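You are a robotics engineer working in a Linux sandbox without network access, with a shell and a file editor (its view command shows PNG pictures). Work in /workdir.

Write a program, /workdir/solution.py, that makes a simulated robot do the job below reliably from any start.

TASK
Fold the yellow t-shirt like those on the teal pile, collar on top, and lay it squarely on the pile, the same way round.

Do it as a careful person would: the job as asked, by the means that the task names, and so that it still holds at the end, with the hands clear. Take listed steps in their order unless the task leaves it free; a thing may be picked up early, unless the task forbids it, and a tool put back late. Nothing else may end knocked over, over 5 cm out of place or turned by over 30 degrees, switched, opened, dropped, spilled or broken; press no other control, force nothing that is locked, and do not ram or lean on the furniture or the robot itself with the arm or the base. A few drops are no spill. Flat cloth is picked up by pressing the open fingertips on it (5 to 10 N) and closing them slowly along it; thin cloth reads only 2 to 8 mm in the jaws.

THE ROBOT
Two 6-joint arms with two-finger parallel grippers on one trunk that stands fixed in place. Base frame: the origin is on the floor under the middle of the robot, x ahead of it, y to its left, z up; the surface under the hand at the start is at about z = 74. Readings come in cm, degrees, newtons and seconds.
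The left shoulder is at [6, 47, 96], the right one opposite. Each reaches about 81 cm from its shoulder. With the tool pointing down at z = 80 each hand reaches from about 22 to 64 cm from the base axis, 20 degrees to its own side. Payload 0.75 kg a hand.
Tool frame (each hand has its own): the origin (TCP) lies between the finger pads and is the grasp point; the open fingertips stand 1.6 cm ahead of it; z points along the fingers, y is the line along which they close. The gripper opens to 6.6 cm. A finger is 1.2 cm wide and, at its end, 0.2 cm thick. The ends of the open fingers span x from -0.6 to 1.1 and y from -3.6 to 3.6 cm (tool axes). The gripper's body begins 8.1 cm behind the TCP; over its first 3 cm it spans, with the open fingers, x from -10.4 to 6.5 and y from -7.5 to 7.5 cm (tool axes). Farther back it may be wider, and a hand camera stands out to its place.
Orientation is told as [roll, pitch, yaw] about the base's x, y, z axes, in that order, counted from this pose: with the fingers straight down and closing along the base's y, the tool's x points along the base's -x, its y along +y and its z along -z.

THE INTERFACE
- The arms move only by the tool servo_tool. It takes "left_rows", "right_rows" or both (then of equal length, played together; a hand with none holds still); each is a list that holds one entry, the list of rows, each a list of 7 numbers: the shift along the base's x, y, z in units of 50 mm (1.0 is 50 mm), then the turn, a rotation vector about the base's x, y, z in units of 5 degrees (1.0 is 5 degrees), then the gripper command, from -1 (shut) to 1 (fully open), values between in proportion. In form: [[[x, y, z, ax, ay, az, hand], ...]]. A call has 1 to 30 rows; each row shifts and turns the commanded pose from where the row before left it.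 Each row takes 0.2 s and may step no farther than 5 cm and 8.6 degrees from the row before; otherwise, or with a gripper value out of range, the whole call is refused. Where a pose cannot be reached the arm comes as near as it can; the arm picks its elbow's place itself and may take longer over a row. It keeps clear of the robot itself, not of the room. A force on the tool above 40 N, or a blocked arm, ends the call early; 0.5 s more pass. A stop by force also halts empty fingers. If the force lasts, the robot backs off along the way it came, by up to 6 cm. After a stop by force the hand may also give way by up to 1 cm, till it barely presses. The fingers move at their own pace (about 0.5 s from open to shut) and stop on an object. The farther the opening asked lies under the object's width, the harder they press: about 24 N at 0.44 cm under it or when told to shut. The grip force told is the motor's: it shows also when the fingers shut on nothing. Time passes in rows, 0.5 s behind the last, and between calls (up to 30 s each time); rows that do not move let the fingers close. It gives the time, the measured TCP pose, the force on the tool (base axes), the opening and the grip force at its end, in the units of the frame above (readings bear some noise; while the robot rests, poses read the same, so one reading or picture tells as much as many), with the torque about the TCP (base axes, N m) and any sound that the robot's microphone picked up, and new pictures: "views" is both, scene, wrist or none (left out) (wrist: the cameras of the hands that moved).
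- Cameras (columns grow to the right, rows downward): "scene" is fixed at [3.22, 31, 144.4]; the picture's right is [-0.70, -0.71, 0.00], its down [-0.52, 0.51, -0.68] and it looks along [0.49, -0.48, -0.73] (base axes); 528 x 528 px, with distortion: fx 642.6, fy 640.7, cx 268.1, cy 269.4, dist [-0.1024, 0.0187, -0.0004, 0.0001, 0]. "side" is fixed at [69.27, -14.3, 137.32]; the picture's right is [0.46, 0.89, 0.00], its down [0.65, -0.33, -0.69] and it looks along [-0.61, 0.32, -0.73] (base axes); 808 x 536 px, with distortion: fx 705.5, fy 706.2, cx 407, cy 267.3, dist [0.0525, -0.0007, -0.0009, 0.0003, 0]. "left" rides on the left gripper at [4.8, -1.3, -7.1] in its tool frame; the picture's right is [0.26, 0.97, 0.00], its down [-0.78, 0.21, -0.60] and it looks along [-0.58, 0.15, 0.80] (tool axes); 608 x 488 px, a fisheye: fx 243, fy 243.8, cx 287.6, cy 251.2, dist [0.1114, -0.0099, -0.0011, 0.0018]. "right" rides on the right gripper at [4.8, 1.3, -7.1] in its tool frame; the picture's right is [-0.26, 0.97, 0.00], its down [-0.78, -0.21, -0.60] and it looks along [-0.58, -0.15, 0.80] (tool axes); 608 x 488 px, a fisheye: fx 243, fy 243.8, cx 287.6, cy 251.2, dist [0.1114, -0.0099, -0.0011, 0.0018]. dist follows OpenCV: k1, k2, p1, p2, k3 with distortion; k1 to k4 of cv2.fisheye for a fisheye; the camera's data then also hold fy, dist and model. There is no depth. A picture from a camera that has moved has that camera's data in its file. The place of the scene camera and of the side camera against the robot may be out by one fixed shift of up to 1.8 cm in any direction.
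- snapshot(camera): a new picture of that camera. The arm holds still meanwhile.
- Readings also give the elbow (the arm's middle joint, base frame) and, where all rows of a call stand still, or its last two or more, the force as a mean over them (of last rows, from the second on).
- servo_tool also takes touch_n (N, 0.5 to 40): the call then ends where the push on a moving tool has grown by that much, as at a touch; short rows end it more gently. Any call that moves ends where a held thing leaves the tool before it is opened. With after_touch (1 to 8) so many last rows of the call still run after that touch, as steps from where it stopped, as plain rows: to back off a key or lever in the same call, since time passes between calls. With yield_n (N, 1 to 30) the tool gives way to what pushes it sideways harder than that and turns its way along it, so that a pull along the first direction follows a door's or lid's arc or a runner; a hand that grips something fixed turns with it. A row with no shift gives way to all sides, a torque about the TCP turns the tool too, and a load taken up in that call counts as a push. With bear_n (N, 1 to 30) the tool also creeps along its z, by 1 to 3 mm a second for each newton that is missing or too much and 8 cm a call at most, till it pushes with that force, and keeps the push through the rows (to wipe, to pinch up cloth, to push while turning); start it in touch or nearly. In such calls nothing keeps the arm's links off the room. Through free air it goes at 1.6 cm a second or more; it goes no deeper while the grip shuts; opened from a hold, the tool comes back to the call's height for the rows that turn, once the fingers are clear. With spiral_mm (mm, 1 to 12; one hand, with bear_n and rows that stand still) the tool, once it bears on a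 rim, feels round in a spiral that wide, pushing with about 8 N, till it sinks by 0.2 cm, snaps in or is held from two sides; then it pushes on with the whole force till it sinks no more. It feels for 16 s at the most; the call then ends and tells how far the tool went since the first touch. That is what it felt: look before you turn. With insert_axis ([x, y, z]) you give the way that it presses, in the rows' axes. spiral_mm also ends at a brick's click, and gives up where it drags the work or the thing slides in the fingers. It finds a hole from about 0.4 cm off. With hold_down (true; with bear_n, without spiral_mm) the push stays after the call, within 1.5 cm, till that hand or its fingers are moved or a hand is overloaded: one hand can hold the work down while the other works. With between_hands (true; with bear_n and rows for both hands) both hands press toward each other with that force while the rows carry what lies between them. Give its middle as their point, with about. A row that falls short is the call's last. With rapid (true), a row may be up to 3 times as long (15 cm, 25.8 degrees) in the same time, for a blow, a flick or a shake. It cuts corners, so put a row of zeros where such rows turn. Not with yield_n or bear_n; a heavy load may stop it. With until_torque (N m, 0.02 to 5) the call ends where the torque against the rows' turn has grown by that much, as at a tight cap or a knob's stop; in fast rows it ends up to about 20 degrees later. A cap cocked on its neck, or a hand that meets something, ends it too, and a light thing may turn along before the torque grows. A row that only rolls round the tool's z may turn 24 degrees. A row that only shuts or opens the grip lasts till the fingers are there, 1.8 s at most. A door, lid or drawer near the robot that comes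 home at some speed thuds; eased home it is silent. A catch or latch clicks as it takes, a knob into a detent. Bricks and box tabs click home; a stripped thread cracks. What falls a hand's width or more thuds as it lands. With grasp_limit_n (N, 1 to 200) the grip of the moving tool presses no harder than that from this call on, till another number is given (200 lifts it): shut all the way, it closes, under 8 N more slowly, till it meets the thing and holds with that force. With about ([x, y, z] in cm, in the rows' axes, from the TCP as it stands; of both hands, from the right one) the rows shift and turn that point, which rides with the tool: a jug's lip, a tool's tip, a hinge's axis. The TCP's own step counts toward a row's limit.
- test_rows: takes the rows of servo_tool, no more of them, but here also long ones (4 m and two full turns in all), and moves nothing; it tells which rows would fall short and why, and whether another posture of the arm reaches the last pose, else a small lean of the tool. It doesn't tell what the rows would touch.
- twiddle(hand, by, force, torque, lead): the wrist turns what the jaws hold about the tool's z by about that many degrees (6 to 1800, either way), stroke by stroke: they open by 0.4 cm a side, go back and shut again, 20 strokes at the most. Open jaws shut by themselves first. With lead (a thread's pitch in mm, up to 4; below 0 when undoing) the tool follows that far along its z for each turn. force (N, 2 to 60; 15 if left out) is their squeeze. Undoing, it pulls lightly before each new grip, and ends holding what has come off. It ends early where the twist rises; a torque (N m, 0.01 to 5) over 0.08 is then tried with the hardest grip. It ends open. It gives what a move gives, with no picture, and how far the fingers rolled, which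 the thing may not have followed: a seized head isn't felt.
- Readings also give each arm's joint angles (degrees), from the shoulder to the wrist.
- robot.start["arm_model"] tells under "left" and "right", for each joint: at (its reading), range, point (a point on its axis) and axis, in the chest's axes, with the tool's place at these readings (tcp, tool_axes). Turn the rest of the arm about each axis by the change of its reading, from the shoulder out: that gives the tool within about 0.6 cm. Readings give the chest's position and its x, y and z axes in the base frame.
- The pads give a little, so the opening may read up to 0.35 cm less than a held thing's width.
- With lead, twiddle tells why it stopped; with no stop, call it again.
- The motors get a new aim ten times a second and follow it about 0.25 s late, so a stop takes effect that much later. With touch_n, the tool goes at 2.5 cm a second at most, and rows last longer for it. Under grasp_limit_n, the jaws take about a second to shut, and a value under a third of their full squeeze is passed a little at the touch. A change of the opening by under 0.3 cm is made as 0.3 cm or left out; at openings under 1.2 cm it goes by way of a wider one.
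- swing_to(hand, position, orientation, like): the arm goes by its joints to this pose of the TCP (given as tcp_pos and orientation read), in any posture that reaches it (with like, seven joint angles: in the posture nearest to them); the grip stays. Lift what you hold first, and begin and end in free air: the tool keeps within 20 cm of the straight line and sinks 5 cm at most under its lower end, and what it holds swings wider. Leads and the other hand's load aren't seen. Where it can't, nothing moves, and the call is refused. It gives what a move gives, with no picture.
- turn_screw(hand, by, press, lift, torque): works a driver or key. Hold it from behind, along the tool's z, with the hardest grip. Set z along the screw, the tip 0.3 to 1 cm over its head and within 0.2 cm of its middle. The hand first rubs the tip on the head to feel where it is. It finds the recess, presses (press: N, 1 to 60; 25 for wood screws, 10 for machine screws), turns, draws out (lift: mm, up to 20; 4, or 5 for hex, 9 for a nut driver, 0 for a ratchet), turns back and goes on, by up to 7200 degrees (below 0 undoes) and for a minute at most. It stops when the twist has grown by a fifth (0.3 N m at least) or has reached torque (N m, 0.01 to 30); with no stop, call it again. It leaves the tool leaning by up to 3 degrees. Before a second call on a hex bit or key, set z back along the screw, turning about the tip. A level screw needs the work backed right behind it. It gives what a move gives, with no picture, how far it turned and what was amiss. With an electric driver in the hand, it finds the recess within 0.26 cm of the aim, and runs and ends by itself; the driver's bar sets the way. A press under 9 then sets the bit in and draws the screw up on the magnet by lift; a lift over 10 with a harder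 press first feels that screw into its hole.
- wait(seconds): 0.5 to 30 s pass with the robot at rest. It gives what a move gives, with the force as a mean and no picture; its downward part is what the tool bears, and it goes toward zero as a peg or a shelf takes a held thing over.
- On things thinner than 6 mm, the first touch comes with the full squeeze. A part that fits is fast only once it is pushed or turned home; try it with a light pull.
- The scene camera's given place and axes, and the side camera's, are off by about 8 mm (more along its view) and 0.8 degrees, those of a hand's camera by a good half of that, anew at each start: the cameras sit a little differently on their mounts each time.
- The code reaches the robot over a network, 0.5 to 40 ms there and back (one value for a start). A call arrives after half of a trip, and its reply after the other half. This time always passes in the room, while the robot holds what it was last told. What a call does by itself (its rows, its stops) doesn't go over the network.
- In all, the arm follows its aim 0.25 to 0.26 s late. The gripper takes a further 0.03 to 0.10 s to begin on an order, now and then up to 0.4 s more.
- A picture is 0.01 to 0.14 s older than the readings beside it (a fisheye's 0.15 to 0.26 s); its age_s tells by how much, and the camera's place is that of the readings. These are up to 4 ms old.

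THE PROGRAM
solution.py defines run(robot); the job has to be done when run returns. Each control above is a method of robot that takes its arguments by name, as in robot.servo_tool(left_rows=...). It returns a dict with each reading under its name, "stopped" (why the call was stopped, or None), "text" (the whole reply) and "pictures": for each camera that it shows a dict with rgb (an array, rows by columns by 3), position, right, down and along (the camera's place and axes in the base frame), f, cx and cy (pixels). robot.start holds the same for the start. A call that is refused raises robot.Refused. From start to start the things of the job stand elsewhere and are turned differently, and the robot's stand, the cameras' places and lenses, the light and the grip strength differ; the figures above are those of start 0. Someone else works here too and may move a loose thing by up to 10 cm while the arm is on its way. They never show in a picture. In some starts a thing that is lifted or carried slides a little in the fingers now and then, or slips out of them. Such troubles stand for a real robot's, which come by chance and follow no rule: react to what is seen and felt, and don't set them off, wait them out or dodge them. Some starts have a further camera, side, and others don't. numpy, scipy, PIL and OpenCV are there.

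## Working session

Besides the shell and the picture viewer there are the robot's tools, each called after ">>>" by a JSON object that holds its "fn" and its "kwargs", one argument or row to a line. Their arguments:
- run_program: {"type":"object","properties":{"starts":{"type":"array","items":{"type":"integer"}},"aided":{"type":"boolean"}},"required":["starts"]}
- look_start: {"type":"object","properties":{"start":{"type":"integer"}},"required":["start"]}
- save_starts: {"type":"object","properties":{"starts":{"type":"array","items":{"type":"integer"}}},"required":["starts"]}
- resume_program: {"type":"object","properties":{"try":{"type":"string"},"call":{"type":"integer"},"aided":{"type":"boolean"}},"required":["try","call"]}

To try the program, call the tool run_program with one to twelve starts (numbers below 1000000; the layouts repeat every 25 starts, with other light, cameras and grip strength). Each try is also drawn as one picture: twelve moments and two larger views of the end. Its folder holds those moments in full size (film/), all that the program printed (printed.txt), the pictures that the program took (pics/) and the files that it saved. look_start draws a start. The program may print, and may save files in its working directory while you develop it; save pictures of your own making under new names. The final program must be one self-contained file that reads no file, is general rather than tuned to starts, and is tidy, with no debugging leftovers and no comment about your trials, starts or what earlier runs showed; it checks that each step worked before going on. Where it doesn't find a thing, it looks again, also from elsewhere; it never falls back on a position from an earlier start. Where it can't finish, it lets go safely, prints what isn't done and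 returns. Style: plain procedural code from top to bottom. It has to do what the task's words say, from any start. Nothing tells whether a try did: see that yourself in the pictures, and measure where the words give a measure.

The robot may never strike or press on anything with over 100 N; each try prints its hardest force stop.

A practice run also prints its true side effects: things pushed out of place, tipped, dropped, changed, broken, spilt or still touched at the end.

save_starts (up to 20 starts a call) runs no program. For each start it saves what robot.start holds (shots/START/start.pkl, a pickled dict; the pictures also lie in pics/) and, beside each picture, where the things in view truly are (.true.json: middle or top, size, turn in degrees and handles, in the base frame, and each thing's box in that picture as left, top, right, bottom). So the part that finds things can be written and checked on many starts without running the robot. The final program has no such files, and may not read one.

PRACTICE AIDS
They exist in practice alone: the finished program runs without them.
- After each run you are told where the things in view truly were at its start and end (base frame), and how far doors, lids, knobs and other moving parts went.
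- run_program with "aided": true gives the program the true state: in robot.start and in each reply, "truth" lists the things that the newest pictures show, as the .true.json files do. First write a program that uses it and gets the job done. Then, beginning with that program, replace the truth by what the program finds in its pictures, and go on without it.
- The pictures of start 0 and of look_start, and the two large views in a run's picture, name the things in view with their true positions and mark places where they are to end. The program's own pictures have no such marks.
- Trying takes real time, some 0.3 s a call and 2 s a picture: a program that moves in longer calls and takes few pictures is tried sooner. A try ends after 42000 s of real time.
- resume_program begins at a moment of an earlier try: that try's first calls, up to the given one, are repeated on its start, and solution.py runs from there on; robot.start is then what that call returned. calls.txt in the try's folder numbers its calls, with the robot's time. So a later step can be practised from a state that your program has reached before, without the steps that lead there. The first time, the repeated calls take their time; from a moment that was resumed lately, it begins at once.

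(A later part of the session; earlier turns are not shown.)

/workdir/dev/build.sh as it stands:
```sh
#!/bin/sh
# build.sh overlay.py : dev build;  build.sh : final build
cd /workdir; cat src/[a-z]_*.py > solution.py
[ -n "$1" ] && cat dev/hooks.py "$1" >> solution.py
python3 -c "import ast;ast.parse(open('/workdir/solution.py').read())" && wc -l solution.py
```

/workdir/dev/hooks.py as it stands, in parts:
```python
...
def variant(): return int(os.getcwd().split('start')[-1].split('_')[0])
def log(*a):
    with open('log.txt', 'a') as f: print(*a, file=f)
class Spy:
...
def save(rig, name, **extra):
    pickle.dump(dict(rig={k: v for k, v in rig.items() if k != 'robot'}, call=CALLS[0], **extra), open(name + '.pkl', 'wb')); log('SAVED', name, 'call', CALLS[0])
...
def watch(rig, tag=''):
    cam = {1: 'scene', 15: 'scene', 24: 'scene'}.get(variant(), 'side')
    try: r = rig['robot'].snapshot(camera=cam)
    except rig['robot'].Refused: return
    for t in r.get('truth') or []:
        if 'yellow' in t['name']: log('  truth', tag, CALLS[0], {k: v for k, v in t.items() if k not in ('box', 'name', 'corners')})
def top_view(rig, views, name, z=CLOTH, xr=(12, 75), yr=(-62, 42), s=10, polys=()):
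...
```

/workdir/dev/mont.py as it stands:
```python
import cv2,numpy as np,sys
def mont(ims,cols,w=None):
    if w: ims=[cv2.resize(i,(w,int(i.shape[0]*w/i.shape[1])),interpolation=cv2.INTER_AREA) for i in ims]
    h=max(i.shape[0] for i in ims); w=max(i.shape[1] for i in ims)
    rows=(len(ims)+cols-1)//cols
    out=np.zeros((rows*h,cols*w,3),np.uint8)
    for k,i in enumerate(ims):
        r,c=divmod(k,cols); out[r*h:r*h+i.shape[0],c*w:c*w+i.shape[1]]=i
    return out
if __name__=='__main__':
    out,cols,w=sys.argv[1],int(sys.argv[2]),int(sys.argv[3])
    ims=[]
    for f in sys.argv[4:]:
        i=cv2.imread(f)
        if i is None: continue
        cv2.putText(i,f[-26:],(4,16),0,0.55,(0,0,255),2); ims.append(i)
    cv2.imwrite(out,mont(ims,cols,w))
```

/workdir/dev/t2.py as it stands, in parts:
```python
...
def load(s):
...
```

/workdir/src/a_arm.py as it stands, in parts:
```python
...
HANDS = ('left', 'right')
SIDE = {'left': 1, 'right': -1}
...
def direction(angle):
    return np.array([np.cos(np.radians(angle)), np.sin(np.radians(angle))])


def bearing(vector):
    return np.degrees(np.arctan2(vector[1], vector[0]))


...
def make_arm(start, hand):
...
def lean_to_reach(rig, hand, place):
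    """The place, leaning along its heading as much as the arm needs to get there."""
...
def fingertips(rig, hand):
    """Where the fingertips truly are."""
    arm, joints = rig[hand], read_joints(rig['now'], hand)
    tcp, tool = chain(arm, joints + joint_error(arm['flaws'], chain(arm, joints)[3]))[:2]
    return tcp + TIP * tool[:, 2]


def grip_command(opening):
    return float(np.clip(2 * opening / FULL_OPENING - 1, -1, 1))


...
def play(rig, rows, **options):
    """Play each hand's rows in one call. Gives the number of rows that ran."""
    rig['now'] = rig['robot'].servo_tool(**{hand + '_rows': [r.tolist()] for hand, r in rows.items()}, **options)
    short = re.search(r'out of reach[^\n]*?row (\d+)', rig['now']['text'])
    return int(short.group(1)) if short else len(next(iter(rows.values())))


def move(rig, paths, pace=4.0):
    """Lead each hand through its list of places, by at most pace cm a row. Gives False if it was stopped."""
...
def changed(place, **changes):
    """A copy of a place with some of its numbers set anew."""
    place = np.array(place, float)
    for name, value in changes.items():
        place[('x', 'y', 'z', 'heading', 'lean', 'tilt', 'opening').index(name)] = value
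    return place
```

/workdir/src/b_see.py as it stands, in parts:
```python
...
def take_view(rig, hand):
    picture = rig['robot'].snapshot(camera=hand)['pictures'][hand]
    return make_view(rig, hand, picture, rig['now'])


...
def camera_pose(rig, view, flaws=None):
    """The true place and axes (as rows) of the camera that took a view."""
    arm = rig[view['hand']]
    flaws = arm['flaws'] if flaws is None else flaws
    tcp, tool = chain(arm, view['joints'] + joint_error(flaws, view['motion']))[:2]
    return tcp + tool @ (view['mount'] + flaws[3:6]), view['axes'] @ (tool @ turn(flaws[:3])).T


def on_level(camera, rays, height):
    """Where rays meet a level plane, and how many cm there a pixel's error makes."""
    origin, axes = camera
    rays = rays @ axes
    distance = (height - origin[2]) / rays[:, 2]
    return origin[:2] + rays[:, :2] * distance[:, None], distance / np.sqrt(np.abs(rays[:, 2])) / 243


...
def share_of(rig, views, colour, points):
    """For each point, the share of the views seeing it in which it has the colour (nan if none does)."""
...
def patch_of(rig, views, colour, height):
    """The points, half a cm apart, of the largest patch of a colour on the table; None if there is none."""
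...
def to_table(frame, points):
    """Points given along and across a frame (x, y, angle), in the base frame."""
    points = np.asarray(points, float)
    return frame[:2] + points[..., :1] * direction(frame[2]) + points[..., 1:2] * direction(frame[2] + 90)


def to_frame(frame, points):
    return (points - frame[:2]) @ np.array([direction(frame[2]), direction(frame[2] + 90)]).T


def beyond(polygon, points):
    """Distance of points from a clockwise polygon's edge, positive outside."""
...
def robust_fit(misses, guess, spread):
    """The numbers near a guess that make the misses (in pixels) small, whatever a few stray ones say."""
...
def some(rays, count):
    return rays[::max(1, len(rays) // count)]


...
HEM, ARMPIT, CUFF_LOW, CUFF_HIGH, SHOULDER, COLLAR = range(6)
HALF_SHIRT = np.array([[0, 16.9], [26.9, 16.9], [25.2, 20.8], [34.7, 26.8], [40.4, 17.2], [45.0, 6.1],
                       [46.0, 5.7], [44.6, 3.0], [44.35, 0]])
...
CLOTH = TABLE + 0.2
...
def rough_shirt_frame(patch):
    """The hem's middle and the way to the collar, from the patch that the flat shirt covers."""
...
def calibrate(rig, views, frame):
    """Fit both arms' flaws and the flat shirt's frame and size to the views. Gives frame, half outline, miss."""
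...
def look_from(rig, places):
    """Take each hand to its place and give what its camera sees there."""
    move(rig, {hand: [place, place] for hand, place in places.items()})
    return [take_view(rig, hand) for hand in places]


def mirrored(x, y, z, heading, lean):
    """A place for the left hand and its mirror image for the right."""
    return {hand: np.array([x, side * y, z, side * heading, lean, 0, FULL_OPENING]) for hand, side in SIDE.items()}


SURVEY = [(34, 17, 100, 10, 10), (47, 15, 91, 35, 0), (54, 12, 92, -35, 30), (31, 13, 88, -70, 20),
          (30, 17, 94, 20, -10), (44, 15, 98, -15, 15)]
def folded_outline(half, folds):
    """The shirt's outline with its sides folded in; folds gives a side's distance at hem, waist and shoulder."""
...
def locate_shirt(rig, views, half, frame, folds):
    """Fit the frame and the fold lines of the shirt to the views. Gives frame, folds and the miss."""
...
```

```bash
cd /workdir && cut -c1-200 runs/020_start1/log.txt | head -90
```

```text
#1 t=1.4 real=1 l [ 34.   17.  100.   10.   10.    0.    6.6] d=[-0.  -0.4 -0.2] F=[0.9, -0.9, 2.4] o=6.59 g=0.1 
#1 t=1.4 real=1 r [ 34.  -17.  100.  -10.   10.    0.    6.6] d=[-0.2 -0.1  0. ] F=[4.4, 5.9, 1.2] o=6.59 g=0.0 
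#4 t=3.3 real=5 l [47.  15.  91.  35.   0.   0.   6.6] d=[-0.2  0.2 -0.3] F=[-6.9, 4.7, -2.3] o=6.59 g=0.0 
#4 t=3.3 real=5 r [ 47.  -15.   91.  -35.    0.    0.    6.6] d=[ 0.  -0.  -0.3] F=[-7.2, -5.3, -1.9] o=6.59 g=0.0 
#7 t=6.4 real=9 l [ 54.   12.   92.  -35.   30.    0.    6.6] d=[-0.1  0.1 -0.6] F=[6.7, -4.0, -0.1] o=6.59 g=0.1 
#7 t=6.4 real=9 r [ 54.  -12.   92.   35.   30.    0.    6.6] d=[-0.   0.1 -0.6] F=[6.0, 6.3, 0.2] o=6.59 g=0.1 
#10 t=8.6 real=13 l [ 31.   13.   88.  -70.   20.    0.    6.6] d=[0.3 0.  0.8] F=[2.6, -3.6, -1.4] o=6.59 g=0.0 
#10 t=8.6 real=13 r [ 31.  -13.   88.   70.   20.    0.    6.6] d=[ 0.1 -0.2  0.8] F=[4.5, 5.1, -0.3] o=6.59 g=0.1 
#13 t=12.1 real=17 l [ 30.   17.   94.   20.  -10.    0.    6.6] d=[-0. -0.  0.] F=[2.2, -3.4, -1.4] o=6.59 g=0.0 
#13 t=12.1 real=17 r [ 30.  -17.   94.  -20.  -10.    0.    6.6] d=[-0.   0.3  0.3] F=[3.0, 3.9, -0.6] o=6.59 g=0.2 
#16 t=14.1 real=21 l [ 44.   15.   98.  -15.   15.    0.    6.6] d=[-0.   0.1 -0.1] F=[-3.7, 3.0, -0.3] o=6.59 g=0.0 
#16 t=14.1 real=21 r [ 44.  -15.   98.   15.   15.    0.    6.6] d=[ 0.1 -0.2 -0.1] F=[-5.7, -3.7, -2.3] o=6.59 g=0.1 
calib [19.42 12.03 -3.8 ] [0.99 0.99] 1.0157579213167518
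SAVED calib call 18
#19 t=19.1 real=29 r [ 48.5 -13.6  90.  -36.1   0.    0.    3. ] d=[-0.1  0.2 -0.3] F=[-8.6, -7.3, -1.3] o=3.0 g=0.0 
#19 t=19.1 real=29 l [ 22.8  -4.4  90.   45.  -25.    0.    3.5] d=[ 0.1  0.1 -0.3] F=[3.4, -4.7, 1.5] o=3.59 g=0.1 
FIT None [19.5  12.   -3.94] {} 1.4
#22 t=20.6 real=32 r [ 48.5 -13.7  76.2 -36.3   0.    0.    3. ] d=[-0.5 -0.2  0. ] F=[2.4, 2.8, 1.8] o=3.0 g=0.1 
#22 t=20.6 real=32 l [ 22.7  -4.4  76.2  45.  -25.    0.    3.5] d=[-0.3  0.1  0.3] F=[0.5, -0.5, 1.7] o=3.59 g=0.2 
#23 t=21.6 real=40 r [ 48.5 -13.7  74.4 -36.3   0.    0.    3. ] d=[0.2 0.  0.1] F=[-7.7, -5.7, 1.6] o=3.0 g=0.0 
#23 t=21.6 real=40 l [ 22.7  -4.4  74.4  45.  -25.    0.    3.5] d=[-0.1 -0.2  0. ] F=[-3.0, 5.4, 3.1] o=3.59 g=0.1 
#24 t=23.1 real=75 r [ 48.5 -13.7  74.4 -36.3   0.    0.    3. ] d=[ 0.6  0.3 -0.3] F=[-7.1, -5.0, 8.9] o=2.96 g=0.1 bear
#24 t=23.1 real=75 l [ 22.7  -4.4  74.4  45.  -25.    0.    3.5] d=[ 0.  -0.5 -0.1] F=[-2.8, 6.4, 9.8] o=3.63 g=0.9 bear
#27 t=25.2 real=135 r [ 48.5 -13.7  74.4 -36.3   0.    0.    3. ] d=[ 1.8  1.3 -0.3] F=[-8.6, -6.2, 9.4] o=0.41 g=7.5 bear
#27 t=25.2 real=135 l [ 22.7  -4.4  74.4  45.  -25.    0.    3.5] d=[-0.5  0.3 -0.1] F=[4.4, -6.7, 8.6] o=0.11 g=33.1 bear
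#28 t=26.1 real=160 r [ 50.3 -12.5  77.6 -36.3   0.    0.    0. ] d=[-0.8 -0.3 -1.8] F=[-1.5, -1.4, -3.0] o=0.41 g=8.2 
#28 t=26.1 real=160 l [ 22.2  -4.1  77.8  45.  -25.    0.    0. ] d=[-0.5  1.2 -1. ] F=[-0.2, 1.7, -2.6] o=0.11 g=33.2 
HELD -1 True [0.11, 0.41] [ 3.1 14.9]
#31 t=29.5 real=242 r [50.9  8.7 81.  28.4 15.   0.   0. ] d=[ 0.2 -0.1  0.5] F=[-5.4, -7.4, 2.0] o=0.41 g=7.1 
#31 t=29.5 real=242 l [ 22.1   5.1  77.8   0.  -20.    0.    0. ] d=[-0.   0.1  0.5] F=[0.0, -0.5, 0.6] o=0.11 g=33.0 
#32 t=30.9 real=276 r [51.  10.2 75.7 28.4 15.   0.   0. ] d=[-0.1  0.1  0.2] F=[2.3, 2.3, 2.0] o=0.41 g=7.1 
#32 t=30.9 real=276 l [ 22.2   5.7  75.7   0.  -20.    0.    0. ] d=[-0.2 -0.2 -0.1] F=[-0.5, -2.0, 3.1] o=0.11 g=33.1 
#35 t=33.1 real=327 r [51.  11.2 86.  28.4 15.   0.   2.6] d=[-0.1 -0.1 -1.7] F=[-0.4, -1.9, -3.9] o=2.59 g=0.0 
#35 t=33.1 real=327 l [ 22.2   6.7  86.    0.  -20.    0.    2.6] d=[ 0.2 -0.3 -0.2] F=[-0.8, 0.5, -2.3] o=2.59 g=0.0 
#36 t=35.3 real=330 l [29.  15.  97.   0.  -3.   0.   6.6] d=[-0.2 -0.   0.2] F=[2.7, -4.7, -0.3] o=6.59 g=0.1 
#36 t=35.3 real=330 r [ 51.  -11.   97.   10.    8.    0.    6.6] d=[0.1 0.4 1.2] F=[7.5, 7.6, 0.8] o=6.59 g=0.0 
#39 t=37.4 real=333 l [ 51.   11.   97.  -10.    8.    0.    6.6] d=[-0.1 -0.3 -0.2] F=[-6.9, 6.2, -1.5] o=6.59 g=0.1 
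#39 t=37.4 real=333 r [ 29.  -15.   97.    0.   -3.    0.    6.6] d=[ 0.2 -0.3  0.5] F=[4.5, 5.0, 1.6] o=6.59 g=0.1 
FIT top1 [18.54 11.28 -4.68] {-1: array([9.47, 8.04, 8.09])} 1.6
SAVED one call 42
   TEXT 43 8 None left hand out of reach, approached as far as the arm can: row 8 (row 8: the arm would meet the other arm; short by 0.3 cm and 1.0 degrees)
   TEXT 44 8 None the right wrist leant on something, up to 13 N
#44 t=42.1 real=341 l [ 27.1   5.1  77.  -85.    8.5   0.    0. ] d=[-0.3  0.3  2.2] F=[1.3, -0.5, 1.1] o=0.0 g=24.4 
#44 t=42.1 real=341 r [57.   2.6 77.  25.  45.5  0.   0. ] d=[-0.  -0.2 -0.5] F=[-6.5, -6.7, 3.1] o=0.0 g=26.1 
#45 t=43.4 real=375 l [ 27.1   5.1  74.5 -85.    8.5   0.    0. ] d=[ 0.2 -0.3  0.2] F=[-2.5, 5.9, 7.4] o=0.0 g=24.4 
#45 t=43.4 real=375 r [57.   2.6 74.5 25.  45.5  0.   0. ] d=[ 0.2 -0.   0.4] F=[-5.5, -6.5, 4.2] o=0.0 g=26.4 
#46 t=44.6 real=405 l [ 27.1   5.1  74.5 -85.    8.5   0.    0. ] d=[ 0.2 -0.3  0.3] F=[-3.3, 5.6, 5.7] o=0.0 g=25.0 bear
#46 t=44.6 real=405 r [57.   2.6 74.5 25.  45.5  0.   0. ] d=[0.4 0.2 0.4] F=[-6.6, -7.1, 7.8] o=0.0 g=25.5 bear
#47 t=47.7 real=493 l [ 27.1   5.1  74.5 -85.    8.5   0.    0. ] d=[  3.1 -15.1  -0. ] F=[-4.1, 10.7, 6.1] o=0.0 g=25.1 bear
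#47 t=47.7 real=493 r [57.   2.6 74.5 25.  45.5  0.   0. ] d=[  2.3 -11.    0.3] F=[1.9, 5.5, 6.4] o=0.0 g=26.4 bear
slid left [ 0.61 -0.73]
slid right [-0.19  0.88]
#48 t=49.1 real=525 l [ 30.1 -10.   86.  -85.    8.5   0.    0. ] d=[-0.5  0.5 -1.4] F=[-0.3, 1.3, -2.4] o=0.0 g=24.5 
#48 t=49.1 real=525 r [59.3 -8.4 86.  25.  45.5  0.   0. ] d=[-0.3 -1.2 -1.9] F=[-1.0, -1.6, -2.7] o=0.0 g=25.9 
   TEXT 49 1 None left hand out of reach, approached as far as the arm can: row 1 (row 1: the arm would meet the other arm; short by 0.9 cm and 2.0 degrees)
   TEXT 50 1 stopped in row 1 (left hand): the arm was blocked (arm near the other arm); the commanded pose is now the measured one left hand out of reach, approached as far as the arm can: row 1 (row
#50 t=51.0 real=527 l [ 30.9  -8.8  86.  -70.3   9.9   0.    0.4] d=[0. 0. 0.] F=[-2.7, 8.3, -1.0] o=0.41 g=0.0 
#50 t=51.0 real=527 r [57.2 -7.3 86.3 16.2 36.7  0.   0.4] d=[0. 0. 0.] F=[-1.4, 0.2, -0.5] o=0.41 g=0.0 
FIT None [19.2  -3.91 -0.13] {-1: array([10.62,  8.44,  8.18])} 13.0
   TEXT 53 1 None left hand out of reach, approached as far as the arm can: row 1 (row 1: the arm would meet the other arm; short by 0.7 cm and 5.0 degrees) / stops so far: 1
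   TEXT 54 1 stopped in row 1 (left hand): the arm was blocked (arm near the other arm); the commanded pose is now the measured one left hand out of reach, approached as far as the arm can: row 1 (row
#54 t=53.1 real=531 l [ 30.9  -8.1  84.7 -55.7  11.4   0.    0.8] d=[0. 0. 0.] F=[-3.7, 7.6, -0.6] o=0.81 g=0.1 
#54 t=53.1 real=531 r [56.1 -6.9 86.6  7.5 27.9  0.   0.9] d=[0. 0. 0.] F=[-2.6, -2.1, -0.3] o=0.81 g=0.0 
   TEXT 55 13 None left hand out of reach, approached as far as the arm can: row 13 (row 13: the arm would meet the other arm; short by 0.7 cm and 2.0 degrees) / stops so far: 2
   TEXT 56 1 None left hand out of reach, approached as far as the arm can: row 1 (row 1: the arm would meet the other arm; short by 1.8 cm and 5.0 degrees) / right hand out of reach, approached as fa
   TEXT 57 1 stopped in row 1 (left hand): the arm was blocked (arm near the other arm); the commanded pose is now the measured one left hand out of reach, approached as far as the arm can: row 1 (row
#57 t=57.7 real=535 l [ 35.5  -1.5  83.  -27.8  14.1   0.    1.5] d=[0. 0. 0.] F=[0.3, -0.7, 0.8] o=1.29 g=0.0 
#57 t=57.7 real=535 r [46.9 -1.7 84.1 -9.1 11.1  0.   1.7] d=[0. 0. 0.] F=[-6.1, -8.0, -0.6] o=1.7 g=0.1 
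#58 t=59.4 real=536 l [ 35.5  -1.5  83.  -27.8  14.1   0.    1.5] d=[ 0.1 -0.3 -0.8] F=[0.8, -1.3, 2.1] o=3.0 g=0.0 bear
#58 t=59.4 real=536 r [46.9 -1.7 84.1 -9.1 11.1  0.   1.7] d=[ 0.1  0.2 -0.9] F=[2.7, 3.0, 1.3] o=3.51 g=0.1 bear
   TEXT 58 5 None stops so far: 3
#61 t=61.5 real=540 l [ 35.5  -1.5  83.  -27.8  14.1   0.    1.5] d=[ 0.4 -1.5 -3.1] F=[-6.5, 5.5, 1.4] o=0.0 g=25.5 bear
#61 t=61.5 real=540 r [46.9 -1.7 84.1 -9.1 11.1  0.   1.7] d=[-1.3 -1.8 -4.8] F=[7.1, 8.2, -1.5] o=0.0 g=24.3 bear
   TEXT 61 7 None stops so far: 3
   TEXT 62 10 None the right wrist leant on something, up to 15 N / stops so far: 3
#62 t=64.2 real=542 l [35.9 -3.  83.4 32.2 20.   0.   0. ] d=[ 0.2  0.4 -0.9] F=[-0.7, -1.2, -2.7] o=0.0 g=26.1 
#62 t=64.2 real=542 r [ 45.6  -3.4  82.8 -45.  -25.    0.    0. ] d=[0.2 0.5 1.3] F=[-0.4, 0.4, -3.1] o=0.0 g=25.1 
HELD 1 False [0.0, 0.0] [ 2.3 14.9]
   TEXT 65 5 None right hand out of reach, approached as far as the arm can: row 5 (row 5: the arm would meet the other arm; short by 1.9 cm and 0.0 degrees) / stops so far: 3
   TEXT 66 1 None right hand out of reach, approached as far as the arm can: row 1 (row 1: the arm would meet the other arm; short by 4.6 cm and 2.0 degrees) / stops so far: 3
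   TEXT 67 1 stopped in row 2 (left hand): the arm was blocked (hand on the other arm); the commanded pose is now the measured one right hand out of reach, approached as far as the arm can: row 1 (row
#67 t=67.7 real=548 l [38.9  3.5 81.8 32.2 20.   0.   0. ] d=[0. 0. 0.] F=[-0.3, -1.1, 0.0] o=0.0 g=25.7 
#67 t=67.7 real=548 r [ 41.5  -0.8  82.4 -45.  -25.    0.    0. ] d=[0. 0. 0.] F=[-2.4, -2.3, -0.4] o=0.0 g=24.8 
   TEXT 68 3 None left hand out of reach, approached as far as the arm can: row 3 (row 3: the arm would meet the other arm; short by 0.9 cm and 4.0 degrees) / right hand out of reach, approached as fa
   TEXT 69 1 None left hand out of reach, approached as far as the arm can: row 1 (row 1: the arm would meet the other arm; short by 1.6 cm and 4.0 degrees) / right hand out of reach, approached as fa
   TEXT 70 1 stopped in row 1 (left hand): the arm was blocked (hand on the other arm); the commanded pose is now the measured one left hand out of reach, approached as far as the arm can: row 1 (row 
#70 t=70.3 real=550 l [39.3  2.2 81.8 10.7 18.3  0.   0. ] d=[0. 0. 0.] F=[0.1, -1.0, -0.3] o=0.0 g=26.0 
#70 t=70.3 real=550 r [ 41.1  -1.9  82.5 -30.  -23.3   0.    0. ] d=[0. 0. 0.] F=[-2.4, -1.9, -0.2] o=0.0 g=25.1 
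   TEXT 73 6 None stops so far: 5
#73 t=72.2 real=554 l [39.3  1.2 86.  10.7 18.3  0.   2.6] d=[ 0.4 -0.1  0.3] F=[-0.4, 0.6, -3.4] o=2.59 g=0.1 
```

```bash
cd /workdir && for s in 4 20 21 9 1 24 0 8; do echo $s $(grep -h -E "^calib|FIT top1|HELD -1" runs/020_start$s/log.txt | tr '\n' ' '); done; ls runs/012_start20 runs/017_start20; python3 dev/mont.py /tmp/m.png 3 620 runs/010_start20/top2.png runs/012_start20/top3.png runs/017_start20/top4.png
```

```text
4 calib [19.4 7.06 -0.28] [0.99 0.98] 0.9619616412786 HELD -1 True [0.27, 0.43] [ 2. 14.4] FIT top1 [17.5 8.24 -4.99] {-1: array([10.34, 8.53, 8.5 ])} 3.1
20 calib [20.19 4.64 -0.66] [0.99 0.99] 0.8495349298372201 HELD -1 True [0.26, 0.22] [ 1.2 14.08] FIT top1 [19.48 3.79 -1. ] {-1: array([8.66, 8.94, 7.43])} 1.6
21 calib [20.95 7.08 -6.9 ] [0.99 0.98] 0.8522565142148479 HELD -1 True [0.23, 0.25] [ 2.2 14.39] FIT top1 [20.31 6.72 -7.56] {-1: array([9.8 , 8.79, 9.05])} 2.6
9 calib [20.53 5.21 -6.89] [0.99 0.98] 0.8589826543736354 HELD -1 True [0.12, 0.46] [ 4.1 14.74] FIT top1 [20. 4.31 -7.14] {-1: array([10.18, 9.54, 9.24])} 2.0
1 calib [19.42 12.03 -3.8 ] [0.99 0.99] 1.0157579213167518 HELD -1 True [0.11, 0.41] [ 3.1 14.9] FIT top1 [18.54 11.28 -4.68] {-1: array([9.47, 8.04, 8.09])} 1.6
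24 calib [19.29 7.5 0.69] [0.99 0.98] 0.820321314071773 HELD -1 True [0.25, 0.32] [ 1.6 14.03] FIT top1 [18.45 6.79 -0.83] {-1: array([9.13, 8.62, 8.26])} 2.1
0 calib [19.55 4. 0.59] [0.99 0.98] 0.8625527723754409 HELD -1 True [0.27, 0.34] [ 2.6 14.33] FIT top1 [18.88 2.69 -0.44] {-1: array([8.23, 7.03, 8.07])} 2.7
8 calib [19.6 6.13 5.81] [0.98 0.98] 0.8006136609953901 HELD -1 True [0.17, 0.43] [ 1. 14.29] FIT top1 [19.02 5.25 4.34] {-1: array([9.04, 8.34, 7.91])} 0.9
runs/012_start20:
calls.txt
film
film.png
half.pkl
log.txt
pics
printed.txt
solution.py
top3.png

runs/017_start20:
calls.txt
film
film.png
log.txt
pics
printed.txt
solution.py
top4.png
```

View /tmp/m.png

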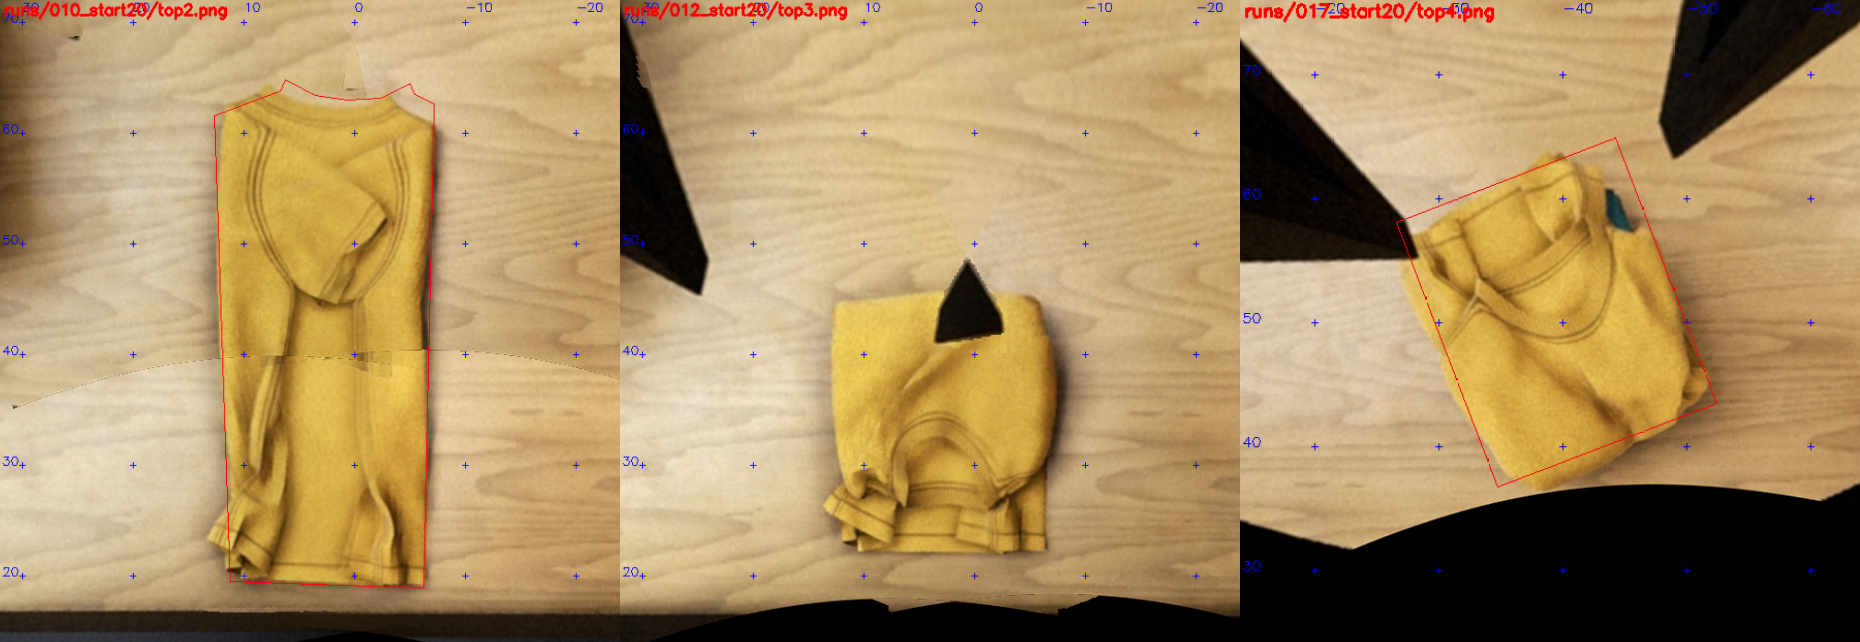

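```bash
cd /workdir && python3 - <<'E'
import re
p='src/a_arm.py'; s=open(p).read()
s=s.replace('''    short = re.search(r'out of reach[^\\n]*?row (\\d+)', rig['now']['text'])
''','''    if 'the other arm' in rig['now']['text']:
        raise RuntimeError("the arms were in each other's way")
    short = re.search(r'out of reach[^\\n]*?row (\\d+)', rig['now']['text'])
''')
open(p,'w').write(s)
E
cat > src/c_fold.py <<'E'


# ---------------------------------------------------------------- handling cloth

HAND_ON = {1: 'left', -1: 'right'}
REST = mirrored(36, 23, 95, 0, 0)
CLEAR = 87.0                   # fingertips this high pass over everything on the table
TUNE = dict(hem_depth=2.0, hem_fold=10.4, hem_push=1.0, hem_heading=45, hem_end=0,
            cuff_share=0.55, cuff_depth=2.4, cuff_fold=12.4, cuff_push=2.5,
            heading=52, inset=1.1, outer=-0.6, depth=3.6, tilt=0, force=7, end=125, push=3.5, land=4.0, low=2.5,
            spread=0.5, lift=93, skew=0.5)


def lift_hands(rig):
    low = {hand: [changed(rig[hand]['place'], z=CLEAR)] for hand in HANDS if rig[hand]['place'][2] < CLEAR - 2}
    if low:
        move(rig, low)


def rest(rig):
    """Take each hand back to its own side, from where both can go anywhere without crossing."""
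    lift_hands(rig)
    move(rig, {hand: [place] for hand, place in REST.items()})


def look_over_shirt(rig):
    rest(rig)
    return [view for spot in ((30, 15, 97, 0, -3), (50, 12, 97, -10, 8)) for view in look_from(rig, mirrored(*spot))]


def relocate(rig, shirt, views):
    """Bring the shirt's frame and fold lines up to date. Gives the miss of the fit."""
    shirt['frame'], shirt['folds'], miss = locate_shirt(rig, views, shirt['half'], shirt['frame'], shirt['folds'])
    return miss


def edge_near(rig, views, point, outward, height=CLOTH):
    """The point on the cloth's edge that lies nearest to a given one along an outward direction."""
    steps = np.arange(-3, 3, 0.1)
    sideways = np.array([-outward[1], outward[0]]) * np.array([-0.3, 0, 0.3])[:, None, None]
    points = np.concatenate([point + steps[:, None] * outward + sideways, np.full((3, len(steps), 1), height)], axis=2)
    votes = np.nan_to_num(share_of(rig, views, 'yellow', points) - 0.5).sum(axis=0)
    return point + steps[np.argmax(np.cumsum(votes) - 0.02 * np.abs(steps))] * outward


def press_down(rig, places, force):
    """Set the fingertips on the cloth and bear on it."""
    move(rig, {hand: [changed(place, z=place[2] + rise) for rise in (6, 2)] for hand, place in places.items()})
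    move(rig, {hand: [changed(place, z=place[2] + 0.2)] for hand, place in places.items()}, pace=1.0)
    rows = {hand: np.array([[0] * 6 + [grip_command(place[6])]] * 5) for hand, place in places.items()}
    play(rig, rows, bear_n=force, insert_axis=[0, 0, -1])


def holding(rig, hands):
    return all(rig['now'][hand + '_opening'] > 0.06 for hand in hands)


def pinch(rig, grips, slides, force=7):
    """Press the open fingers on the cloth, shut them while each hand slides, and lift. Gives whether all hold."""
    press_down(rig, grips, force)
    rows = {hand: np.array([[*slides[hand] / 30, 0, 0, 0, 0, grip_command(opening)]
                            for opening in np.linspace(grip[6], 0, 7)[1:]] + [[0] * 6 + [-1]])
            for hand, grip in grips.items()}
    play(rig, rows, bear_n=force, insert_axis=[0, 0, -1])
    for hand, grip in grips.items():
        rig[hand]['place'] = np.r_[fingertips(rig, hand), grip[3:6], 0]
    move(rig, {hand: [changed(rig[hand]['place'], z=grip[2] + 3.3)] for hand, grip in grips.items()}, pace=1.8)
    return holding(rig, grips)


def let_go(rig, pushes):
    """Open the fingers while each hand pushes on, which unrolls what it held, and lift it away."""
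    paths = {}
    for hand, push in pushes.items():
        place, push = rig[hand]['place'], np.r_[push, np.zeros(5)]
        paths[hand] = [changed(place + share * push, opening=opening) for share, opening in ((0.3, 1.3), (0.7, 2.6))]
        paths[hand] += [changed(place + push, opening=2.6), changed(place + push, opening=2.6, z=CLEAR)]
    move(rig, paths, pace=3)


def put_back(rig, grips):
    """Lay down what the hands hold where they took it."""
    move(rig, {hand: [changed(grip, z=grip[2] + 1.2, opening=0)] for hand, grip in grips.items()}, pace=2)
    let_go(rig, {hand: np.zeros(2) for hand in grips})


def slide_shirt(rig, shirt, goal):
    """Draw the shirt over the table to a new frame, with two shut hands pressed on its leading side."""
    frame = shirt['frame']
    side = 1 if to_table(goal, [9, 0])[1] > to_table(frame, [9, 0])[1] else -1
    across = side * (5.5 if side in shirt['folds'] else 10)
    spots = {HAND_ON[-side]: ([9, across], side * 85), HAND_ON[side]: ([39, across], -side * 25)}
    starts = {}
    for hand, (spot, heading) in spots.items():
        ends = [lean_to_reach(rig, hand, [*to_table(f, spot), CLOTH, heading, 0, 0, 0]) for f in (frame, goal)]
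        starts[hand] = changed(ends[0], lean=max(end[4] for end in ends))
    rest(rig)
    move(rig, {hand: [changed(start, z=CLEAR)] for hand, start in starts.items()})
    press_down(rig, starts, 4)
    ways = {hand: to_table(goal, spots[hand][0]) - fingertips(rig, hand)[:2] for hand in starts}
    count = min(int(max(map(np.linalg.norm, ways.values())) / 1.2) + 2, 30)
    rows = {hand: np.array([[*(way + 0.4 * way / np.linalg.norm(way)) / count / 5, 0, 0, 0, 0, -1]] * count)
            for hand, way in ways.items()}
    play(rig, rows, bear_n=4, insert_axis=[0, 0, -1])
    for hand in starts:
        rig[hand]['place'][:3] = fingertips(rig, hand)
    shirt['frame'] = np.array(goal, float)


# ---------------------------------------------------------------- the side folds

HEM_REACH = 3.8                # the hem's middle lies this far from the side being folded, for the far arm to reach


def side_grips(rig, shirt, side, deeper):
    """For the hand on that side at the cuff and the other at the hem: the place to pinch and the point held."""
    frame, half, mirror = shirt['frame'], shirt['half'], np.array([1, side])
    cuff_angle = bearing(half[CUFF_HIGH] - half[CUFF_LOW])
    inward, depth = direction(cuff_angle - 90), TUNE['cuff_depth'] + deeper
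    cuff = half[CUFF_LOW] + TUNE['cuff_share'] * (half[CUFF_HIGH] - half[CUFF_LOW]) + depth * inward
    cuff_grip = [*to_table(frame, (cuff - inward * (depth + 1) / 2) * mirror), CLOTH,
                 frame[2] + side * cuff_angle, 20 * (side > 0), 0, depth + 1]
    depth, heading = TUNE['hem_depth'] + deeper, -side * TUNE['hem_heading']
    opening = (depth + 0.7) / np.cos(np.radians(heading - frame[2]))
    outward = direction(heading + side * 90) * opening / 2
    hem = np.array([1.0, half[HEM, 1] - depth])
    hem[0] += max(0, 22.7 - (to_table(frame, hem * mirror) + outward)[0])
    hem_grip = [*to_table(frame, hem * mirror) + outward, CLOTH, heading, -25, 0, opening]
    same, other = HAND_ON[side], HAND_ON[-side]
    return {same: lean_to_reach(rig, same, cuff_grip), other: lean_to_reach(rig, other, hem_grip)}, {same: cuff, other: hem}


def fold_side(rig, shirt, side):
    """Turn one side of the shirt, with its sleeve, over onto the back."""
    same, other = HAND_ON[side], HAND_ON[-side]
    rest(rig)
    for deeper in (0, 0.4, 0.8, 0.4):
        views = look_from(rig, {hand: changed(grip, z=90) for hand, grip in side_grips(rig, shirt, side, deeper)[0].items()})
        relocate(rig, shirt, views)
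        frame = shirt['frame']
        grips, held = side_grips(rig, shirt, side, deeper)
        if pinch(rig, grips, {hand: to_table(frame, held[hand] * [1, side]) - grips[hand][:2] for hand in grips}):
            break
        put_back(rig, grips)
    else:
        raise RuntimeError('the side of the shirt could not be picked up')
    lines = {same: TUNE['cuff_fold'], other: TUNE['hem_fold']}
    ends = {same: np.array([2 * frame[2] - grips[same][3], 15]), other: np.array([-side * TUNE['hem_end'], -20])}
    heights = {same: 1.5 + 0.6 * len(shirt['folds']), other: 1.5}

    def on_arc(hand, angle):
        along, across = held[hand]
        swing, share = direction(angle), np.clip((angle - 30) / 120, 0, 1)
        spot = to_table(frame, [along, side * (lines[hand] + (across - lines[hand]) * swing[0])])
        height = CLOTH + 0.85 * (across - 9.5) * swing[1] + np.interp(angle, [0, 180], [0.5, heights[hand]])
        return np.array([*spot, height, *(grips[hand][3:5] * (1 - share) + share * ends[hand]), 0, 0])

    move(rig, {hand: [on_arc(hand, angle) for angle in range(50, 151, 20)] for hand in grips}, pace=2.5)
    move(rig, {hand: [on_arc(hand, angle) for angle in (165, 180)] for hand in grips}, pace=1.5)
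    inward = direction(frame[2] - side * 90)
    let_go(rig, {same: TUNE['cuff_push'] * inward, other: TUNE['hem_push'] * inward})
    shirt['folds'][side] = np.full(3, 9.3)


def fold_sides(rig, shirt):
    """Fold the right side, draw the shirt across and fold the left, which leaves a strip."""
    frame, half = shirt['frame'], shirt['half']
    leftmost = to_table(frame, half[CUFF_HIGH])[1]
    if frame[1] < HEM_REACH - 0.5:
        chest = to_table(frame, [half[CUFF_HIGH, 0], 0])
        angle = np.degrees(np.arcsin((chest[1] - HEM_REACH) / half[CUFF_HIGH, 0]))
        slide_shirt(rig, shirt, np.array([19.5 - half[HEM, 1] * direction(angle)[1], HEM_REACH, angle]))
    fold_side(rig, shirt, -1)
    relocate(rig, shirt, look_over_shirt(rig))
    angle = np.clip(np.degrees((leftmost - 3 + HEM_REACH - half[CUFF_HIGH, 1]) / half[CUFF_HIGH, 0]), -5, 3)
    slide_shirt(rig, shirt, np.array([20.5, -HEM_REACH, angle]))
    fold_side(rig, shirt, 1)


# ---------------------------------------------------------------- the fold in half

def shoulder_grips(rig, shirt, views, deeper):
    """For each hand the place to pinch its shoulder, and the point that it then holds."""
    frame, half, grips, held = shirt['frame'], shirt['half'], {}, {}
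    for hand, side in SIDE.items():
        across = shirt['folds'][side][2] - TUNE['inset']
        along = np.interp(across, half[[COLLAR, SHOULDER], 1], half[[COLLAR, SHOULDER], 0])
        heading = -side * TUNE['heading']
        outward = direction(heading + side * 90)
        edge = edge_near(rig, views, to_table(frame, [along, side * across]), direction(frame[2]), CLOTH + 0.3)
        held[hand] = edge - (TUNE['depth'] + deeper) * outward
        opening = TUNE['depth'] + deeper + TUNE['outer']
        grips[hand] = lean_to_reach(rig, hand, [*held[hand] + opening / 2 * outward, CLOTH, heading, 35,
                                                -side * TUNE['tilt'], opening])
    return grips, held


def locate_hem(rig, views, shirt):
    """The frame of the strip's lower end while its upper end is held up."""
    found = [on_level(camera_pose(rig, view), some(view['yellow rays'], 400), CLOTH + 0.3) for view in views]
    points, grain = (np.concatenate(part) for part in zip(*found))
    local = to_frame(shirt['frame'], points)
    inner = np.abs(local[:, 1]) < 6
    if inner.sum() < 10:
        raise RuntimeError('the hem could not be seen')
    start = np.percentile(local[inner, 0], 20)
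    near = (np.abs(local[:, 0] - start - 4) < 7) & (np.abs(local[:, 1]) < 15)
    outline = folded_outline(shirt['half'], shirt['folds'])
    guess = np.r_[to_table(shirt['frame'], [start, 0]), shirt['frame'][2]]
    return robust_fit(lambda frame: beyond(outline, to_frame(frame, points[near])) / (grain[near] + 0.1), guess, np.array([3, 1, 2]))


def fold_in_half(rig, shirt):
    """Take the strip by its shoulders, draw the hem clear of the stand and lay the shoulders on it."""
    views = look_over_shirt(rig)
    for deeper in (0, 0.5, 1.0, 0.5):
        relocate(rig, shirt, views)
        views += look_from(rig, {hand: changed(grip, z=CLEAR) for hand, grip in shoulder_grips(rig, shirt, views, deeper)[0].items()})
        grips, held = shoulder_grips(rig, shirt, views[-2:], deeper)
        if pinch(rig, grips, {hand: held[hand] - grips[hand][:2] for hand in HANDS}, TUNE['force']):
            break
        put_back(rig, grips)
        views = look_over_shirt(rig)
    else:
        raise RuntimeError('the shoulders could not be picked up')
    held = {hand: to_frame(shirt['frame'], held[hand]) + [0, SIDE[hand] * TUNE['spread']] for hand in HANDS}

    def over(frame, along, height, heading):
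        return {hand: np.array([*to_table(frame, [along[hand], held[hand][1]]), height, frame[2] - side * heading, 35, 0, 0])
                for hand, side in SIDE.items()}

    def carry(stations, pace):
        move(rig, {hand: [station[hand] for station in stations] for hand in HANDS}, pace)

    top = TUNE['lift']
    carry([over(shirt['frame'], {hand: held[hand][0] - back for hand in HANDS}, height, heading)
           for back, height, heading in ((0, 81, TUNE['heading']), (0.5, top, 60), (12, top, 90))], 2.5)
    frame = locate_hem(rig, [take_view(rig, hand) for hand in HANDS], shirt)
    landing = {hand: TUNE['land'] + 40.5 - held[hand][0] for hand in HANDS}
    arc = [over(frame, {hand: landing[hand] + ahead for hand in HANDS}, CLOTH + height, heading) for ahead, height, heading in
           ((9.5, 12.5, (90 + 2 * TUNE['end']) / 3), (3.5, 6, TUNE['end']), (0, TUNE['low'], TUNE['end']))]
    carry(arc[:1], 2.5)
    carry(arc[1:], 1.5)
    let_go(rig, {hand: TUNE['push'] * direction(frame[2] + 180 - side * TUNE['skew'] * (TUNE['end'] - 90)) for hand, side in SIDE.items()})
    shirt['frame'] = frame
E
cat >> dev/hooks.py <<'E'
import json
def runno(): return int(os.getcwd().split('/')[-1].split('_')[0])
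def true_pile():
    for cam in ('scene', 'right', 'side'):
        try: t = json.load(open(f'/workdir/shots/{variant() % 25}/pics/000_{cam}.true.json'))['things']
        except FileNotFoundError: continue
        for a in t:
            if 'teal' in a['name'] and a['centre'][2] > 76: return np.array([*a['centre'][:2], (a['yaw'] + 180) % 180 - 90])
COUNT = {}
def nth(name):
    COUNT[name] = COUNT.get(name, 0) + 1; return f'{name}{COUNT[name]}'
_relocate = relocate; _pinch = pinch; _locate_hem = locate_hem; _let_go = let_go
def relocate(rig, shirt, views):
    miss = _relocate(rig, shirt, views); name = ''
    if len(views) >= 4:
        name = nth('top'); top_view(rig, views, name, xr=(14, 68), yr=(-20, 16) if len(shirt['folds']) == 2 else (-20, 34), s=12, polys=[to_table(shirt['frame'], folded_outline(shirt['half'], shirt['folds']))])
    log('FIT', name, shirt['frame'], shirt['folds'], round(miss, 1)); return miss
def pinch(rig, grips, slides, force=7):
    ok = _pinch(rig, grips, slides, force); log('HELD', ok, {h: rig['now'][h + '_opening'] for h in grips}); return ok
def locate_hem(rig, views, shirt):
    f = _locate_hem(rig, views, shirt); log('HEM', f, 'from', shirt['frame'])
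    top_view(rig, views, nth('hem'), xr=(14, 50), yr=(-22, 18), s=12, polys=[to_table(f, folded_outline(shirt['half'], shirt['folds']))]); return f
def begin(robot):
    rig = {'robot': Spy(robot), 'now': robot.start, **{h: make_arm(robot.start, h) for h in HANDS}}
    views = []
    for spot in SURVEY:
        views += look_from(rig, mirrored(*spot))
    frame = rough_shirt_frame(patch_of(rig, views, 'yellow', CLOTH))
    frame, half, miss = calibrate(rig, views, frame)
    log('calib', frame, half[6] / HALF_SHIRT[6], miss)
    shirt = {'frame': frame, 'half': half, 'folds': {}}
    save(rig, 'calib', shirt=shirt, views=views)
    return rig, shirt
E
cat > dev/e11.py <<'E'
V = {4: dict(),
     20: dict(outer=-0.4, depth=2.6, push=2.5),
     21: dict(outer=0.8, depth=2.4, tilt=6, push=2.5, hem_depth=1.9, hem_heading=55, hem_end=15),
     9: dict(outer=0.8, depth=2.6, force=10, push=2.5, hem_push=0.5, hem_fold=10.1),
     1: dict(heading=65, end=115, outer=-0.4, depth=3.0, push=3, hem_push=2, hem_fold=10.8),
     24: dict(heading=60, end=120, inset=2.2, outer=0.8, depth=2.0, push=2.5, cuff_push=3, cuff_fold=12.6),
     15: dict(heading=42, end=130, inset=0.5, outer=0.6, depth=2.6, push=2.5, tilt=4),
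     17: dict(outer=0, depth=3.0, push=3, spread=1.0, low=2.0)}
def run(robot):
    TUNE.update(V[variant()])
    rig, shirt = begin(robot)
    try:
        fold_sides(rig, shirt); save(rig, 'strip', shirt=shirt)
        fold_in_half(rig, shirt)
    except RuntimeError as e: log('TROUBLE', e); return
    lift_hands(rig)
    views = look_from(rig, mirrored(40, 13, 97, -10, -3))
    top_view(rig, views, 'packet', xr=(20, 58), yr=(-21, 15), s=14, z=75.5); watch(rig, 'end')
    rest(rig); save(rig, 'half', shirt=shirt, views=views)
E
sh dev/build.sh dev/e11.py
```

```text
782 solution.py
```

```bash
cd /workdir && sed -i 's/hem_depth=2.0/hem_depth=1.8/; s/np.percentile(local\[inner, 0\], 20)/np.percentile(local[inner, 0], 10)/' src/c_fold.py && sed -i 's/, hem_depth=1.9, hem_heading=55, hem_end=15/, hem_depth=1.6/' dev/e11.py && sh dev/build.sh dev/e11.py && python3 - <<'E'
import pickle, numpy as np, os
os.chdir('/tmp')
exec(open('/workdir/solution.py').read())
d=pickle.load(open('/workdir/runs/020_start1/calib.pkl','rb')); rig=d['rig']; shirt=d['shirt']
print(side_grips(rig,shirt,-1,0))
shirt['frame']=np.array([20.5,-3.8,3]); print(side_grips(rig,shirt,1,0))
shirt['frame']=np.array([19.5,-3.3,3]); shirt['folds']={1:np.full(3,9.3),-1:np.full(3,9.3)}
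print(shoulder_grips(rig,shirt,[],0))
E
```

```text
782 solution.py
({'right': array([ 48.17, -13.15,  74.2 , -36.15,   0.  ,   0.  ,   3.4 ]), 'left': array([ 22.7 ,  -4.37,  74.2 ,  45.  , -25.  ,   0.  ,   3.8 ])}, {'right': array([31.26, 21.79]), 'left': array([ 2.92, 14.9 ])})
({'left': array([49.59, 20.98, 74.2 , 35.35, 20.  ,  0.  ,  3.4 ]), 'right': array([ 22.7 ,  12.49,  74.2 , -45.  , -25.  ,   0.  ,   3.74])}, {'left': array([31.26, 21.79]), 'right': array([ 1.66, 14.9 ])})
({'left': array([ 60.79,   5.87,  74.2 , -52.  ,  35.  ,   0.  ,   3.  ]), 'right': array([61.65, -7.92, 74.2 , 52.  , 35.  ,  0.  ,  3.  ])}, {'left': array([59.61,  4.95]), 'right': array([60.47, -7.  ])})
```

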